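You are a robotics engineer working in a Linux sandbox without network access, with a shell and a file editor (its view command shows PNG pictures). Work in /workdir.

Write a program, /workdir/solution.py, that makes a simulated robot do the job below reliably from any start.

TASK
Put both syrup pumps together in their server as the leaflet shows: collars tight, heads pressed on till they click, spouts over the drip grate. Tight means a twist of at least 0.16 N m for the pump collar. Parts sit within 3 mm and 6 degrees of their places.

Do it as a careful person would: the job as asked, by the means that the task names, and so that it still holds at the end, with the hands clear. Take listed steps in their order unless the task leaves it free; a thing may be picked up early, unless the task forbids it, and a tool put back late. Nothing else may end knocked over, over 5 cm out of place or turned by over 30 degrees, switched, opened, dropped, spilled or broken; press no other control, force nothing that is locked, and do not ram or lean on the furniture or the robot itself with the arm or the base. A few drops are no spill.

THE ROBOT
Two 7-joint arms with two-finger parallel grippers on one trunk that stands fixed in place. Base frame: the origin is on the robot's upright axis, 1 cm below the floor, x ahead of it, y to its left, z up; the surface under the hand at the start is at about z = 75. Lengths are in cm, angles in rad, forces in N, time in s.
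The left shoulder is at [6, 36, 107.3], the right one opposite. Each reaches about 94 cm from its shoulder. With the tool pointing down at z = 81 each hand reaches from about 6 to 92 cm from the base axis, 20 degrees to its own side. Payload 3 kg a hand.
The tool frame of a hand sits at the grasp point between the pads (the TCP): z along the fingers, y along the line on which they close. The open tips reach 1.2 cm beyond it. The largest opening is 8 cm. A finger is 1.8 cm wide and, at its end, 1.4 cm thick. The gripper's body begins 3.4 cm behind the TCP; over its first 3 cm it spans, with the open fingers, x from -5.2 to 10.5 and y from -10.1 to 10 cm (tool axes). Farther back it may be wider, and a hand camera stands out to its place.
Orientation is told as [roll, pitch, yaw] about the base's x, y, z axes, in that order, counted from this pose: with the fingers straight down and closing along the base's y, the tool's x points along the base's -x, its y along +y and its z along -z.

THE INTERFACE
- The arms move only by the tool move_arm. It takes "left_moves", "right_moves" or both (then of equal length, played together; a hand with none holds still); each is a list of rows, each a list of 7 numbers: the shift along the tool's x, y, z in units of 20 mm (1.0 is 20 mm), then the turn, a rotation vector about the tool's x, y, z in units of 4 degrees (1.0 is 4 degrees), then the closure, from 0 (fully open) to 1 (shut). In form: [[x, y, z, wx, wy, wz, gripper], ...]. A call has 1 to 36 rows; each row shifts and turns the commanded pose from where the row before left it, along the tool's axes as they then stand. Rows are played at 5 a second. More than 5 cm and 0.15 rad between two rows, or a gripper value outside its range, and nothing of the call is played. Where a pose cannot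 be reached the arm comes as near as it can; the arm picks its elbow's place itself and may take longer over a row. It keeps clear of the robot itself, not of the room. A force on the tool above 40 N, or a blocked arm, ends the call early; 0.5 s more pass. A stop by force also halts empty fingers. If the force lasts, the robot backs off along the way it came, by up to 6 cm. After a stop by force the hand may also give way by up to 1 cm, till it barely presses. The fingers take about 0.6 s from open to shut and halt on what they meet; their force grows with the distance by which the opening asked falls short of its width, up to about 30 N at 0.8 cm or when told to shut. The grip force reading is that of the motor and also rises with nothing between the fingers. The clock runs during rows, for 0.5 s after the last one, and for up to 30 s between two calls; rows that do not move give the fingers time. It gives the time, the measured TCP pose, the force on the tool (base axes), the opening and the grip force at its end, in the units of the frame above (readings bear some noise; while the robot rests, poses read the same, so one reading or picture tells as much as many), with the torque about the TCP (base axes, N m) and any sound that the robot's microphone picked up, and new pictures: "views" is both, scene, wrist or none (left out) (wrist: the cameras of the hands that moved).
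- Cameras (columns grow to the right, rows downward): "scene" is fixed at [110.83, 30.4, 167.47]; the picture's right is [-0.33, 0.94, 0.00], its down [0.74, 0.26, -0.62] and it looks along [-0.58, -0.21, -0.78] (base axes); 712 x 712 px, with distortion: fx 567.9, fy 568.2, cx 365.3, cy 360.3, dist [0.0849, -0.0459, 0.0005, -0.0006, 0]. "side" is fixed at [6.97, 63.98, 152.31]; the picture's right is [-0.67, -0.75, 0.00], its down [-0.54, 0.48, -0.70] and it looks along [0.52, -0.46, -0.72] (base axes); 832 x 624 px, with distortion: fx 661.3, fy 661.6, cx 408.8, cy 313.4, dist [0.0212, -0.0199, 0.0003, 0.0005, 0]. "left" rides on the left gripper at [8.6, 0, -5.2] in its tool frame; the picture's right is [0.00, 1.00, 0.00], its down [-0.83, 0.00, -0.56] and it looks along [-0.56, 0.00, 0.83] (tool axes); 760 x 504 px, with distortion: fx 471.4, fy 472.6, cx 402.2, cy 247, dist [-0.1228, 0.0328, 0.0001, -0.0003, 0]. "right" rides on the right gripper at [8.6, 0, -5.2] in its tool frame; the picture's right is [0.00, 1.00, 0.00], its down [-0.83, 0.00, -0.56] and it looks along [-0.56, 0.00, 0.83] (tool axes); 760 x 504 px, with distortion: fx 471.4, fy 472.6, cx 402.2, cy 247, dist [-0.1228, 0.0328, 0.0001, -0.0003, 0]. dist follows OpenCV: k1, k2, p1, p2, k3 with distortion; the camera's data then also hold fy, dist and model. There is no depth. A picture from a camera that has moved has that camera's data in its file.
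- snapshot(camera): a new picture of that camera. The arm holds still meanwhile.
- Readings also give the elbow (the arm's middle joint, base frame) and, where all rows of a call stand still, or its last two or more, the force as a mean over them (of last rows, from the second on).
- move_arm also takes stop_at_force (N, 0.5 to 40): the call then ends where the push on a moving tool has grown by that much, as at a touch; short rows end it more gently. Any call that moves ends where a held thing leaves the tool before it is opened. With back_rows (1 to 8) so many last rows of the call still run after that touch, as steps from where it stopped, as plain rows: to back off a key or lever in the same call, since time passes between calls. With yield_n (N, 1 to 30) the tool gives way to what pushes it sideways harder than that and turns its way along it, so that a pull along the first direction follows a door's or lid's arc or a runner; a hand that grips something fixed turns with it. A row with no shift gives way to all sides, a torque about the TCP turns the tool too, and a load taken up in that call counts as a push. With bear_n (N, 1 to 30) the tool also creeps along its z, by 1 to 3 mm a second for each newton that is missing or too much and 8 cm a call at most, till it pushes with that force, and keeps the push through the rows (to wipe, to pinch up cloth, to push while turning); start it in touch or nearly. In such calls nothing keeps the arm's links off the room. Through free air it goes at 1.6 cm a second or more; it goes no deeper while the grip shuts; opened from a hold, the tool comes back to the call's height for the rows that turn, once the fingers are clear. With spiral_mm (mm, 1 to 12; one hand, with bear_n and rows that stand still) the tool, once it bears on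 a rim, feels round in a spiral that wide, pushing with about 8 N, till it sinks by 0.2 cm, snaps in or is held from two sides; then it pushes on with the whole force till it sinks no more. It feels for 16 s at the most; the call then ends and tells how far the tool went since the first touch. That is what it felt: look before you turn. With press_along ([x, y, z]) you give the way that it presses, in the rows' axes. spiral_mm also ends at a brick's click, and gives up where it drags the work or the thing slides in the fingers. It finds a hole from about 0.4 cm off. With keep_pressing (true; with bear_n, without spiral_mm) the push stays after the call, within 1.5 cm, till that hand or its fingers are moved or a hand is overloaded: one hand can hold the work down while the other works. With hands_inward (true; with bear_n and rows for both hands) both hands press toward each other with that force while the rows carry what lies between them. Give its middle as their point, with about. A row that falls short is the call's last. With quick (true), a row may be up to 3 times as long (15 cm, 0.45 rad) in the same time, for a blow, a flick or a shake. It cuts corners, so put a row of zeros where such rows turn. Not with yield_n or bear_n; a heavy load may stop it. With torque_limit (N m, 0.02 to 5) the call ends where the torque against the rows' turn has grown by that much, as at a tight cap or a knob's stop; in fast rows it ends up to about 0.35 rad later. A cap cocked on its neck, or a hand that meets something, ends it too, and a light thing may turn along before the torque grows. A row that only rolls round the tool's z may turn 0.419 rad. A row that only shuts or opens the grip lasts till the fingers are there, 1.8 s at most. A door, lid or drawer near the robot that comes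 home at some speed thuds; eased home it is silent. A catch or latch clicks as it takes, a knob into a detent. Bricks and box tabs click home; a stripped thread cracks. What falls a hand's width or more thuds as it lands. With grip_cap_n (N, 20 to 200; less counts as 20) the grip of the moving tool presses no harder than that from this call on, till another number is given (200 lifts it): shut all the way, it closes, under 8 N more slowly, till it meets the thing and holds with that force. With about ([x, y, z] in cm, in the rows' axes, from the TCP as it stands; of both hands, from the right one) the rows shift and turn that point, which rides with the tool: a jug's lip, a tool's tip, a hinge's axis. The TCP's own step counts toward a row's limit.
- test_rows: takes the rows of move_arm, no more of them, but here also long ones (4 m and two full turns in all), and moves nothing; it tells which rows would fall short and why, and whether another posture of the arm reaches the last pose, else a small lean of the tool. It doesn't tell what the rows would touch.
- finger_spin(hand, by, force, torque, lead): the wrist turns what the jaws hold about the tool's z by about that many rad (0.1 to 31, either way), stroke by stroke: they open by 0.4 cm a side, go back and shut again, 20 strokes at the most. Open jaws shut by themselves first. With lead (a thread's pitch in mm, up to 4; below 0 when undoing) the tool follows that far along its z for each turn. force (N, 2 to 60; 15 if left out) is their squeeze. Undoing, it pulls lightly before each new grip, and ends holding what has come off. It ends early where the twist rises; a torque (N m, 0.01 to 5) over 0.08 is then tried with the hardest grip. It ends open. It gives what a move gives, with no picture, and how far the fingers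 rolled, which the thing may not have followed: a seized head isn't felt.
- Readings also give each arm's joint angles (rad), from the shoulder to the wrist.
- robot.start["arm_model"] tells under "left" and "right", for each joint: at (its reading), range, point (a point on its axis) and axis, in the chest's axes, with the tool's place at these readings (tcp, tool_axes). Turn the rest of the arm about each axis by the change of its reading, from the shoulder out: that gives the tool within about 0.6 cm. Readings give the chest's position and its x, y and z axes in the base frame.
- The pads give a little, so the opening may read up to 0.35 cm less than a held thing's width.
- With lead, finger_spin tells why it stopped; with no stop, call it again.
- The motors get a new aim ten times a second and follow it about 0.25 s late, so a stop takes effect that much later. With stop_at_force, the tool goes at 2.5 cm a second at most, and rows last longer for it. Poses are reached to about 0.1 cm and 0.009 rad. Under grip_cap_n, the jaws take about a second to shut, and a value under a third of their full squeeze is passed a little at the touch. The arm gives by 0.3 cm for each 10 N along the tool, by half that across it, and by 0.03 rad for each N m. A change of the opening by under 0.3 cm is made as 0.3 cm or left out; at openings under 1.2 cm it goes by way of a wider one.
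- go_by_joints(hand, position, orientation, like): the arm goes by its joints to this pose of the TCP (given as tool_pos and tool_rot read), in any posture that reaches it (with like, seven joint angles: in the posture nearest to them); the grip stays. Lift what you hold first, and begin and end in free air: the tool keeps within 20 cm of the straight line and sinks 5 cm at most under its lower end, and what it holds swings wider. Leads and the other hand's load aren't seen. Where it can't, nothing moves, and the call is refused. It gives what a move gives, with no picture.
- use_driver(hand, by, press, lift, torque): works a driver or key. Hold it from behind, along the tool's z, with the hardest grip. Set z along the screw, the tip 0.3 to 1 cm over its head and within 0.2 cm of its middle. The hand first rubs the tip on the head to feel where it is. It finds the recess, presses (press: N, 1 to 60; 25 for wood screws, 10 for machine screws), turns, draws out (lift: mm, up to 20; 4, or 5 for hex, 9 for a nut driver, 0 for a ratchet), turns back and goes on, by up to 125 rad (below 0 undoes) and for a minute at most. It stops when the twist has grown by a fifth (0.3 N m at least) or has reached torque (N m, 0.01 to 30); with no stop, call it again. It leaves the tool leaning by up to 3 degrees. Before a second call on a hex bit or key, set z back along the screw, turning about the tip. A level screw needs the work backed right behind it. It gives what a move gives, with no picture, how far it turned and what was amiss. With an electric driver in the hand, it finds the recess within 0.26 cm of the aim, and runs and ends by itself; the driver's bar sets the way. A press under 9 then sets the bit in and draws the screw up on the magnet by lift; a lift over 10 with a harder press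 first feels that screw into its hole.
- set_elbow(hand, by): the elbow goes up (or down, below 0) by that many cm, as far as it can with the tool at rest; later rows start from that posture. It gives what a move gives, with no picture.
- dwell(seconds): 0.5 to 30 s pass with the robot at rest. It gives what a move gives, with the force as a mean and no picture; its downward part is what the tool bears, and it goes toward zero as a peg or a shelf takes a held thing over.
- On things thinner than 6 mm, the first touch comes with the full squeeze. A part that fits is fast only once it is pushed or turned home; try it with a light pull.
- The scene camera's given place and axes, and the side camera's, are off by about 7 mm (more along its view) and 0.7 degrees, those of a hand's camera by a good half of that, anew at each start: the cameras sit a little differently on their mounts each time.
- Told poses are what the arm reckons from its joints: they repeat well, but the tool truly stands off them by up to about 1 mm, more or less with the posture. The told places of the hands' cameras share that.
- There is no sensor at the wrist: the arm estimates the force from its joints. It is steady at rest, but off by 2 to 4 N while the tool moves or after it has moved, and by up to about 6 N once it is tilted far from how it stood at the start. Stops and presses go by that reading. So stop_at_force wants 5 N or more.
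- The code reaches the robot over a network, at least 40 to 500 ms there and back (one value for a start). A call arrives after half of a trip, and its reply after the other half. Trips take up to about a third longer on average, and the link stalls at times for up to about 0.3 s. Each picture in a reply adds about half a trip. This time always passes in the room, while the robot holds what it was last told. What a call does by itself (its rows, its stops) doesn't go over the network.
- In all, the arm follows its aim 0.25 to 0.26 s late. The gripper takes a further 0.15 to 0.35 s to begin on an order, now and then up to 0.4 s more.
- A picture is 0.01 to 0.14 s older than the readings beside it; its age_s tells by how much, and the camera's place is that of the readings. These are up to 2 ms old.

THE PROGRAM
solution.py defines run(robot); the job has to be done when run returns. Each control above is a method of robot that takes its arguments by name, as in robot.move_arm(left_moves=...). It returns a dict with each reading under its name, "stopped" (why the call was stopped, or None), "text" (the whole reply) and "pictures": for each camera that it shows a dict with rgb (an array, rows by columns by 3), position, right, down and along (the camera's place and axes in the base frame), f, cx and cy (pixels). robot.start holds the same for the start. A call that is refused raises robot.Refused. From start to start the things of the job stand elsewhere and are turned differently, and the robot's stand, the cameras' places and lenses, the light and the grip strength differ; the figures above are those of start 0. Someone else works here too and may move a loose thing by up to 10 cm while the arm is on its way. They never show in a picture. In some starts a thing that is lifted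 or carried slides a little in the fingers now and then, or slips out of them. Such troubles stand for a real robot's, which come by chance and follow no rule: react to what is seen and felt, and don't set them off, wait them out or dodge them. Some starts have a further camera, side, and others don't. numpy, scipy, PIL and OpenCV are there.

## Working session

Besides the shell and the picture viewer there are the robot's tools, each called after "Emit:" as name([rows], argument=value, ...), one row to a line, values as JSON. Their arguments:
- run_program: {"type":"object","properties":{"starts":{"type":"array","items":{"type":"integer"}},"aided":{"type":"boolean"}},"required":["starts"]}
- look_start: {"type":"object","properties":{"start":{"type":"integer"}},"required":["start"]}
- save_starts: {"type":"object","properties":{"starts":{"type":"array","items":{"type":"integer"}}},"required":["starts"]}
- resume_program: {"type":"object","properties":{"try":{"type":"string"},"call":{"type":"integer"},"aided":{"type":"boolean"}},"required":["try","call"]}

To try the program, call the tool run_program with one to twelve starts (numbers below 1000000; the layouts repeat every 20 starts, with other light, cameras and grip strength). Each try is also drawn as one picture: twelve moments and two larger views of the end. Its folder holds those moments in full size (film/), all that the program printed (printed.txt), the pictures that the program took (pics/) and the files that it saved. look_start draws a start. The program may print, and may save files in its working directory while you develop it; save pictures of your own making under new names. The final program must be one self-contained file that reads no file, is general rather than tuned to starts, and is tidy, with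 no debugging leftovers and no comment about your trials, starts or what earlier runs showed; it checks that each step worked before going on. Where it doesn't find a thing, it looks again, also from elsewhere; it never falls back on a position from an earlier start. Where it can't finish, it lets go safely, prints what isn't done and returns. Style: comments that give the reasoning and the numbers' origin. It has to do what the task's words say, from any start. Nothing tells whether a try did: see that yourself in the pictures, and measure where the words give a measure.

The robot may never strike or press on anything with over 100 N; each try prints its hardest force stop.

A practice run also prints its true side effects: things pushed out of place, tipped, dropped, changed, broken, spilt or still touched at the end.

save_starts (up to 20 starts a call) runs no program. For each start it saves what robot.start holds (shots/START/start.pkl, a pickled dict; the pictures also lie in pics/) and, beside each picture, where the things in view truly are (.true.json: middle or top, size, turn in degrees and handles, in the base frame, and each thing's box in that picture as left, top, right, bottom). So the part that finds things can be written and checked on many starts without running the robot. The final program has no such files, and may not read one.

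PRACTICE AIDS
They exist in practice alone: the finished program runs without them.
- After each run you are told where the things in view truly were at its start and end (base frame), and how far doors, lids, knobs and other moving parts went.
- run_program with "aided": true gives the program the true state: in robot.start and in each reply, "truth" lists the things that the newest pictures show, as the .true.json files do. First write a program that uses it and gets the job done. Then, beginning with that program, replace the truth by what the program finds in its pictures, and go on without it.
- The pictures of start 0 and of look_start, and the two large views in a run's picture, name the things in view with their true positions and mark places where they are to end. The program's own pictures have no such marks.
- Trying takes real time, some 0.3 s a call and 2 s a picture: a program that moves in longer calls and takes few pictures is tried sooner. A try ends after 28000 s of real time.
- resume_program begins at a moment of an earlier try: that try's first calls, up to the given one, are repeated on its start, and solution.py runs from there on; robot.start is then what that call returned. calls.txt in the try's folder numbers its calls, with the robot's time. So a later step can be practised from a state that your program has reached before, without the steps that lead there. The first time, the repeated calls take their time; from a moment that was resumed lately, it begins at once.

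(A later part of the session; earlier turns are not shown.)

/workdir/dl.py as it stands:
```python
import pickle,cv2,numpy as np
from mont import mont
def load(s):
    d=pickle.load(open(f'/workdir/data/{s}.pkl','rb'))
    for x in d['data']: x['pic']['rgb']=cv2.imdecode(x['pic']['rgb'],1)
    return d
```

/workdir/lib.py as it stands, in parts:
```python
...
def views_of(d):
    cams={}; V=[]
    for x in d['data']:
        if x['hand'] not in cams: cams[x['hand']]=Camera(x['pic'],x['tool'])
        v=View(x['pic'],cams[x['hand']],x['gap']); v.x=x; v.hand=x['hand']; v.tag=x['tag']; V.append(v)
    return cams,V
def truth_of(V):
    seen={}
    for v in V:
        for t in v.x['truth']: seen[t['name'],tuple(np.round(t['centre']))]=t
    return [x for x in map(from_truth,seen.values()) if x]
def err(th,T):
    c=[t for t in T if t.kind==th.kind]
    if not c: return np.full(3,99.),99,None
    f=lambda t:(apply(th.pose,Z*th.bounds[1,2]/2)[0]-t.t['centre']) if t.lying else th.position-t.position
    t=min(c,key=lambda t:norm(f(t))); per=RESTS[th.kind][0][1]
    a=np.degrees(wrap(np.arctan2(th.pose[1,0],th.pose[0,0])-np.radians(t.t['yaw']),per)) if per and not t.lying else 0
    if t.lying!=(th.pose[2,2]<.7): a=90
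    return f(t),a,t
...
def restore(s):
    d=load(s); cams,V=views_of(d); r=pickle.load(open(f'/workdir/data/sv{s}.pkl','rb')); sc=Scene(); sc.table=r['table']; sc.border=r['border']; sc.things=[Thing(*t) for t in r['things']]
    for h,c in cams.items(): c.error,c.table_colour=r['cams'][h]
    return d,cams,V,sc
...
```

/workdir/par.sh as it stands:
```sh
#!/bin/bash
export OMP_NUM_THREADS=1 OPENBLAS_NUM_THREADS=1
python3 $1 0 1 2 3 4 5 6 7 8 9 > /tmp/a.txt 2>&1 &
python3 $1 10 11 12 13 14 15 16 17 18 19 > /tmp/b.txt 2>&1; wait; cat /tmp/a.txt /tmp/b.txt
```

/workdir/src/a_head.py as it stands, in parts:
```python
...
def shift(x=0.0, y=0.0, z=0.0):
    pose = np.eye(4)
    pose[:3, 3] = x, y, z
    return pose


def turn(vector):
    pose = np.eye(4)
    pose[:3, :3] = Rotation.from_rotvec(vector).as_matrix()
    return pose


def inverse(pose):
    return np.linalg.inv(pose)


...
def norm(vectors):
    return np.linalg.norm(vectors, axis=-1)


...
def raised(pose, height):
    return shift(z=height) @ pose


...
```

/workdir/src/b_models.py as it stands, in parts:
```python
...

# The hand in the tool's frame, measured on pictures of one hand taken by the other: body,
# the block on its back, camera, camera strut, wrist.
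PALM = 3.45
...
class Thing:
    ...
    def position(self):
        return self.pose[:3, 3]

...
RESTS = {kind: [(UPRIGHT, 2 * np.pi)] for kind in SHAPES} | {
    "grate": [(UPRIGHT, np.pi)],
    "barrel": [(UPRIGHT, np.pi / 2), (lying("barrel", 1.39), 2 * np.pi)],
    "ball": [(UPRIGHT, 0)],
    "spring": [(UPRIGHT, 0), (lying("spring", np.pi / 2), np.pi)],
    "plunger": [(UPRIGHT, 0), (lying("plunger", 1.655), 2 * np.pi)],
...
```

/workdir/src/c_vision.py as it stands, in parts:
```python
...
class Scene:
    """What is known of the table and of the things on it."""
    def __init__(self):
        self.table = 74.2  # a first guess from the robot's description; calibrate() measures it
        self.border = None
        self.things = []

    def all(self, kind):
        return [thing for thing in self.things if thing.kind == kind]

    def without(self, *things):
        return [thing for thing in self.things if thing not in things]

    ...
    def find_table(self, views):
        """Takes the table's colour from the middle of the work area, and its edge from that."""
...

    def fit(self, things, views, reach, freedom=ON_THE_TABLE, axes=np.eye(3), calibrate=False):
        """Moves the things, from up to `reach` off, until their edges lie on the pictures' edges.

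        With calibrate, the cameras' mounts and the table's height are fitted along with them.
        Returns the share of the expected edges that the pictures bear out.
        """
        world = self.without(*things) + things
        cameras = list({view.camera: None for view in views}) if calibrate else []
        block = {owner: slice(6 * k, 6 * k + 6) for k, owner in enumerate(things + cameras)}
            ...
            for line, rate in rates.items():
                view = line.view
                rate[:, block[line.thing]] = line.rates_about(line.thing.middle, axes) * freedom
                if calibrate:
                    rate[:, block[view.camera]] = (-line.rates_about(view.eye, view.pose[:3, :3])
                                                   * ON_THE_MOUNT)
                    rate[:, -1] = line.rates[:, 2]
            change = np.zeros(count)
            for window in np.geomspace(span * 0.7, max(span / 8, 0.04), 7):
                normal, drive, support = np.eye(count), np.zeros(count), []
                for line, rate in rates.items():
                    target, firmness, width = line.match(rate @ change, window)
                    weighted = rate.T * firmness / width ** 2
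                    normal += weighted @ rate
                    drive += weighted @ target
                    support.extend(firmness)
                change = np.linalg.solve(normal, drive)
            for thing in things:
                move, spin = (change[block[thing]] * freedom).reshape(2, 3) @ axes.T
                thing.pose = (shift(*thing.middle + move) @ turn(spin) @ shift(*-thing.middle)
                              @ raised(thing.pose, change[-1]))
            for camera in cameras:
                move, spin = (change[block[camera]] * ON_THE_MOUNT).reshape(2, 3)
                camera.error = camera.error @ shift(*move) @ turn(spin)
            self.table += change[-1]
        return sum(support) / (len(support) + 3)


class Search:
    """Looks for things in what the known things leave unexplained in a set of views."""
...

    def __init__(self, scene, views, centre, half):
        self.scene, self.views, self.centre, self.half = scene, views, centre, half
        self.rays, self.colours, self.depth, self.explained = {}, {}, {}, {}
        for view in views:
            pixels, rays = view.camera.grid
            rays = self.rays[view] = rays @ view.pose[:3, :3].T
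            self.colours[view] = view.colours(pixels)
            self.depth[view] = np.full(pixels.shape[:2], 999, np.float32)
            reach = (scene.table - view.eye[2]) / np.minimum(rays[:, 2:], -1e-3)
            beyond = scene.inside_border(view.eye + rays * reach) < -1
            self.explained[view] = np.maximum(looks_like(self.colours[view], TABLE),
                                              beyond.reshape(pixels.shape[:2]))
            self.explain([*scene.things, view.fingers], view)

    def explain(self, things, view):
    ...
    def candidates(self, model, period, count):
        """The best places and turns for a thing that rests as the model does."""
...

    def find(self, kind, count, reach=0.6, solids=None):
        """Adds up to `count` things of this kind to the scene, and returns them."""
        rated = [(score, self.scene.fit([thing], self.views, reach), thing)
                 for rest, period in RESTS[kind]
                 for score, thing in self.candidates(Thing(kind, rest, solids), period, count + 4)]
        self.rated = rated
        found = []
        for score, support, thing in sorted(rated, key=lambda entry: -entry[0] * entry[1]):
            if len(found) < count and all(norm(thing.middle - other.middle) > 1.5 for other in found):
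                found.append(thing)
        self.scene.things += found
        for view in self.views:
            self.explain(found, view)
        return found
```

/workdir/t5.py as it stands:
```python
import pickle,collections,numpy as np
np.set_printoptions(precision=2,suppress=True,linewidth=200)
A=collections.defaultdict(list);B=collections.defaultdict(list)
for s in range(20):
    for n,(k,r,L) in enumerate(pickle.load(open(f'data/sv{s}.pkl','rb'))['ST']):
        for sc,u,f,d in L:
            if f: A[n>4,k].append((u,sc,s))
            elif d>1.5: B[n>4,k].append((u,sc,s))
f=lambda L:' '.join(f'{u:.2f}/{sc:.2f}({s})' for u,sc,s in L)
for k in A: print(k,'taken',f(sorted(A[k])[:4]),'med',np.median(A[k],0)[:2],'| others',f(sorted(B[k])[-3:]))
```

```bash
cd /workdir && python3 - <<'E'
s=open('src/c_vision.py').read()
s=s.replace("        self.border = None\n","        self.doubt = 0.4  # how far the cameras may be off, until then\n        self.border = None\n")
s=s.replace("max(span / 8, 0.04), 7)","max(span / 8, self.doubt), 7)")
i=s.index("    def find(self, kind")
s=s[:i]+'''    def find(self, kind, count=1, solids=None):
        """Adds up to `count` things of this kind to the scene, and returns them."""
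        rated, found = [], []
        for rest, period in RESTS[kind]:
            for score, thing in self.candidates(Thing(kind, rest, solids), period, count + 4):
                reach = 0.5 + thing.radius / 12 + 2 * self.scene.doubt
                rated.append((score, self.scene.fit([thing], self.views, reach), thing))
        self.rated = rated
        for score, support, thing in sorted(rated, key=lambda entry: -entry[0] * entry[1]):
            apart = all(norm(thing.middle - other.middle) > 1.5
                        and norm(thing.position - other.position) > 1.5 for other in found)
            if len(found) < count and apart and is_convincing(kind, score, support):
                found.append(thing)
        self.scene.things += found
        for view in self.views:
            self.explain(found, view)
        return found


def is_convincing(kind, score, support):
    """True things show 0.5 to 0.8 of their edges, and chance patterns about 0.3."""
    if kind in ("waffle", "cup"):
        return score > 0.2  # their soft shapes are known by colour alone
    return support > 0.36 and (kind == "leaflet" or score * support > 0.08)
'''
s=s.replace('''    def fit(self, things''','''    def calibrate(self, views):
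        """Fits the cameras' mounts and the table's height to the large things in the views."""
        self.find_table(views)
        search = Search(self, views)
        for kind in ("board", "server", "leaflet", "grate", "barrel"):
            search.find(kind, COUNTS[kind])
        self.doubt = 0.04
        for reach in (1.5, 0.5):
            self.fit(self.without(*self.all("leaflet")), views, reach, calibrate=True)
        self.things = []
        self.find_missing(views)
        sharp = [thing for thing in self.things if thing.kind in SHARP_EDGED]
        self.fit(sharp, views, 0.4, calibrate=True)

    def find_missing(self, views):
        search = Search(self, views)
        for kind, count in COUNTS.items():
            if len(self.all(kind)) < count:
                search.find(kind, count - len(self.all(kind)))

    def fit(self, things''')
s=s.replace("views, centre, half):","views, centre=(64, -15), half=(46, 85)):")
s=s.replace('''                thing.pose = (shift(*thing.middle + move) @ turn(spin) @ shift(*-thing.middle)
                              @ raised(thing.pose, change[-1]))
''','''                about = shift(*thing.middle)
                thing.pose = shift(*move) @ about @ turn(spin) @ inverse(about) @ thing.pose
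''').replace('''            self.table += change[-1]
''','''            self.table += change[-1]
            for thing in world:
                thing.pose = raised(thing.pose, change[-1])
''')
open('src/c_vision.py','w').write(s)
s=open('src/b_models.py').read()
s=s.replace('''
# The hand in the tool's frame''','''# How many there are of each, in the order of the search: large and plain things first.
COUNTS = {"board": 1, "server": 1, "leaflet": 2, "grate": 1, "barrel": 2, "head": 2, "cup": 1,
          "waffle": 1, "collar": 2, "plunger": 2, "spring": 2, "ball": 2}
SHARP_EDGED = ("board", "server", "grate", "barrel", "collar")

# The hand in the tool's frame''')
open('src/b_models.py','w').write(s)
E
cat > t3.py <<'E'
from lib import *
import sys,time
ST=[]; f0=Search.find
def find(self,k,n=1,solids=None):
    f=f0(self,k,n,solids); ST.append((k,0,[(s,u,th in f,min([norm(th.middle-o.middle) for o in f]+[99])) for s,u,th in self.rated])); return f
Search.find=find
for s in map(int,sys.argv[1:]):
    d=load(s); cams,V=views_of(d); V=[v for v in V if v.tag=='survey']; t0=time.time(); T=truth_of(V)
    sc=Scene(); sc.calibrate(V)
    print(s,f'{time.time()-t0:.0f}s table',round(sc.table-[float(t.position[2]) for t in T if t.kind=='server'][0],2),'missing',[k for k,n in COUNTS.items() if len(sc.all(k))<(1 if k=='leaflet' else n)],'wrong',[(t.kind,t.position) for t in sc.things if t.kind!='leaflet' and (norm(err(t,T)[0][:2])>1 or abs(err(t,T)[1])>20)],[t.position[:2].round() for t in sc.all('leaflet')])
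    pickle.dump(dict(ST=ST[:],table=sc.table,border=sc.border,things=[(t.kind,t.pose) for t in sc.things],cams={h:(c.error,c.table_colour) for h,c in cams.items()}),open(f'data/sv{s}.pkl','wb')); ST.clear()
E
sed -i "s/sc=Scene(); sc.table=r/sc=Scene(); sc.doubt=.04; sc.table=r/" lib.py
./par.sh t3.py; python3 t5.py | head -5
```

```text
0 21s table -0.02 missing [] wrong [] [array([ 89., -11.]), array([ 89., -83.])]
1 26s table -0.06 missing [] wrong [] [array([ 79., -15.]), array([ 79., -82.])]
2 24s table -0.12 missing [] wrong [] [array([ 76., -16.]), array([ 77., -81.])]
3 29s table -0.12 missing [] wrong [] [array([ 90., -39.])]
4 28s table 0.0 missing [] wrong [] [array([91., -1.]), array([ 89., -78.])]
5 28s table -0.16 missing ['plunger'] wrong [] [array([ 93., -24.])]
6 27s table -0.14 missing [] wrong [] [array([80., -0.]), array([ 78., -80.])]
7 27s table -0.12 missing [] wrong [] [array([ 86., -26.])]
8 26s table -0.05 missing [] wrong [] [array([ 90., -28.]), array([ 99., -97.])]
9 26s table 0.05 missing [] wrong [('ball', array([103.55, -39.99,  73.95]))] [array([ 93., -16.])]
10 25s table -0.07 missing [] wrong [] [array([ 79., -12.]), array([ 80., -86.])]
11 26s table 0.0 missing [] wrong [] [array([ 94., -16.]), array([105., -28.])]
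12 28s table -0.06 missing [] wrong [] [array([ 85., -81.])]
13 28s table -0.12 missing [] wrong [] [array([ 79., -16.]), array([ 81., -85.])]
14 28s table -0.2 missing [] wrong [] [array([ 88., -10.]), array([ 96., -82.])]
15 28s table -0.01 missing ['ball'] wrong [] [array([ 83., -23.]), array([ 79., -91.])]
16 27s table -0.05 missing [] wrong [] [array([ 82., -23.])]
17 26s table -0.03 missing [] wrong [] [array([ 82., -23.]), array([ 87., -88.])]
18 27s table -0.01 missing [] wrong [] [array([ 79., -38.])]
19 27s table -0.05 missing [] wrong [] [array([ 81., -12.]), array([ 83., -82.])]
(False, 'board') taken 0.42/0.68(10) 0.47/0.70(4) 0.48/0.73(12) 0.54/0.74(6) med [0.59 0.74] | others 0.25/0.64(14) 0.28/0.67(16) 0.29/0.64(5)
(False, 'server') taken 0.46/0.41(6) 0.50/0.64(11) 0.53/0.50(10) 0.53/0.53(19) med [0.6  0.57] | others 0.44/0.40(11) 0.46/0.34(0) 0.49/0.39(4)
(False, 'leaflet') taken 0.39/0.10(9) 0.40/0.14(4) 0.42/0.09(10) 0.45/0.16(19) med [0.6  0.28] | others 0.44/0.06(0) 0.45/0.05(10) 0.68/0.05(10)
(False, 'grate') taken 0.57/0.66(19) 0.60/0.61(15) 0.62/0.74(11) 0.64/0.66(12) med [0.7  0.66] | others 0.46/0.07(12) 0.48/0.13(16) 0.50/0.35(11)
(False, 'barrel') taken 0.38/0.47(15) 0.47/0.35(6) 0.49/0.52(13) 0.50/0.38(19) med [0.71 0.52] | others 0.42/0.03(9) 0.45/0.04(5) 0.59/0.05(16)
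```

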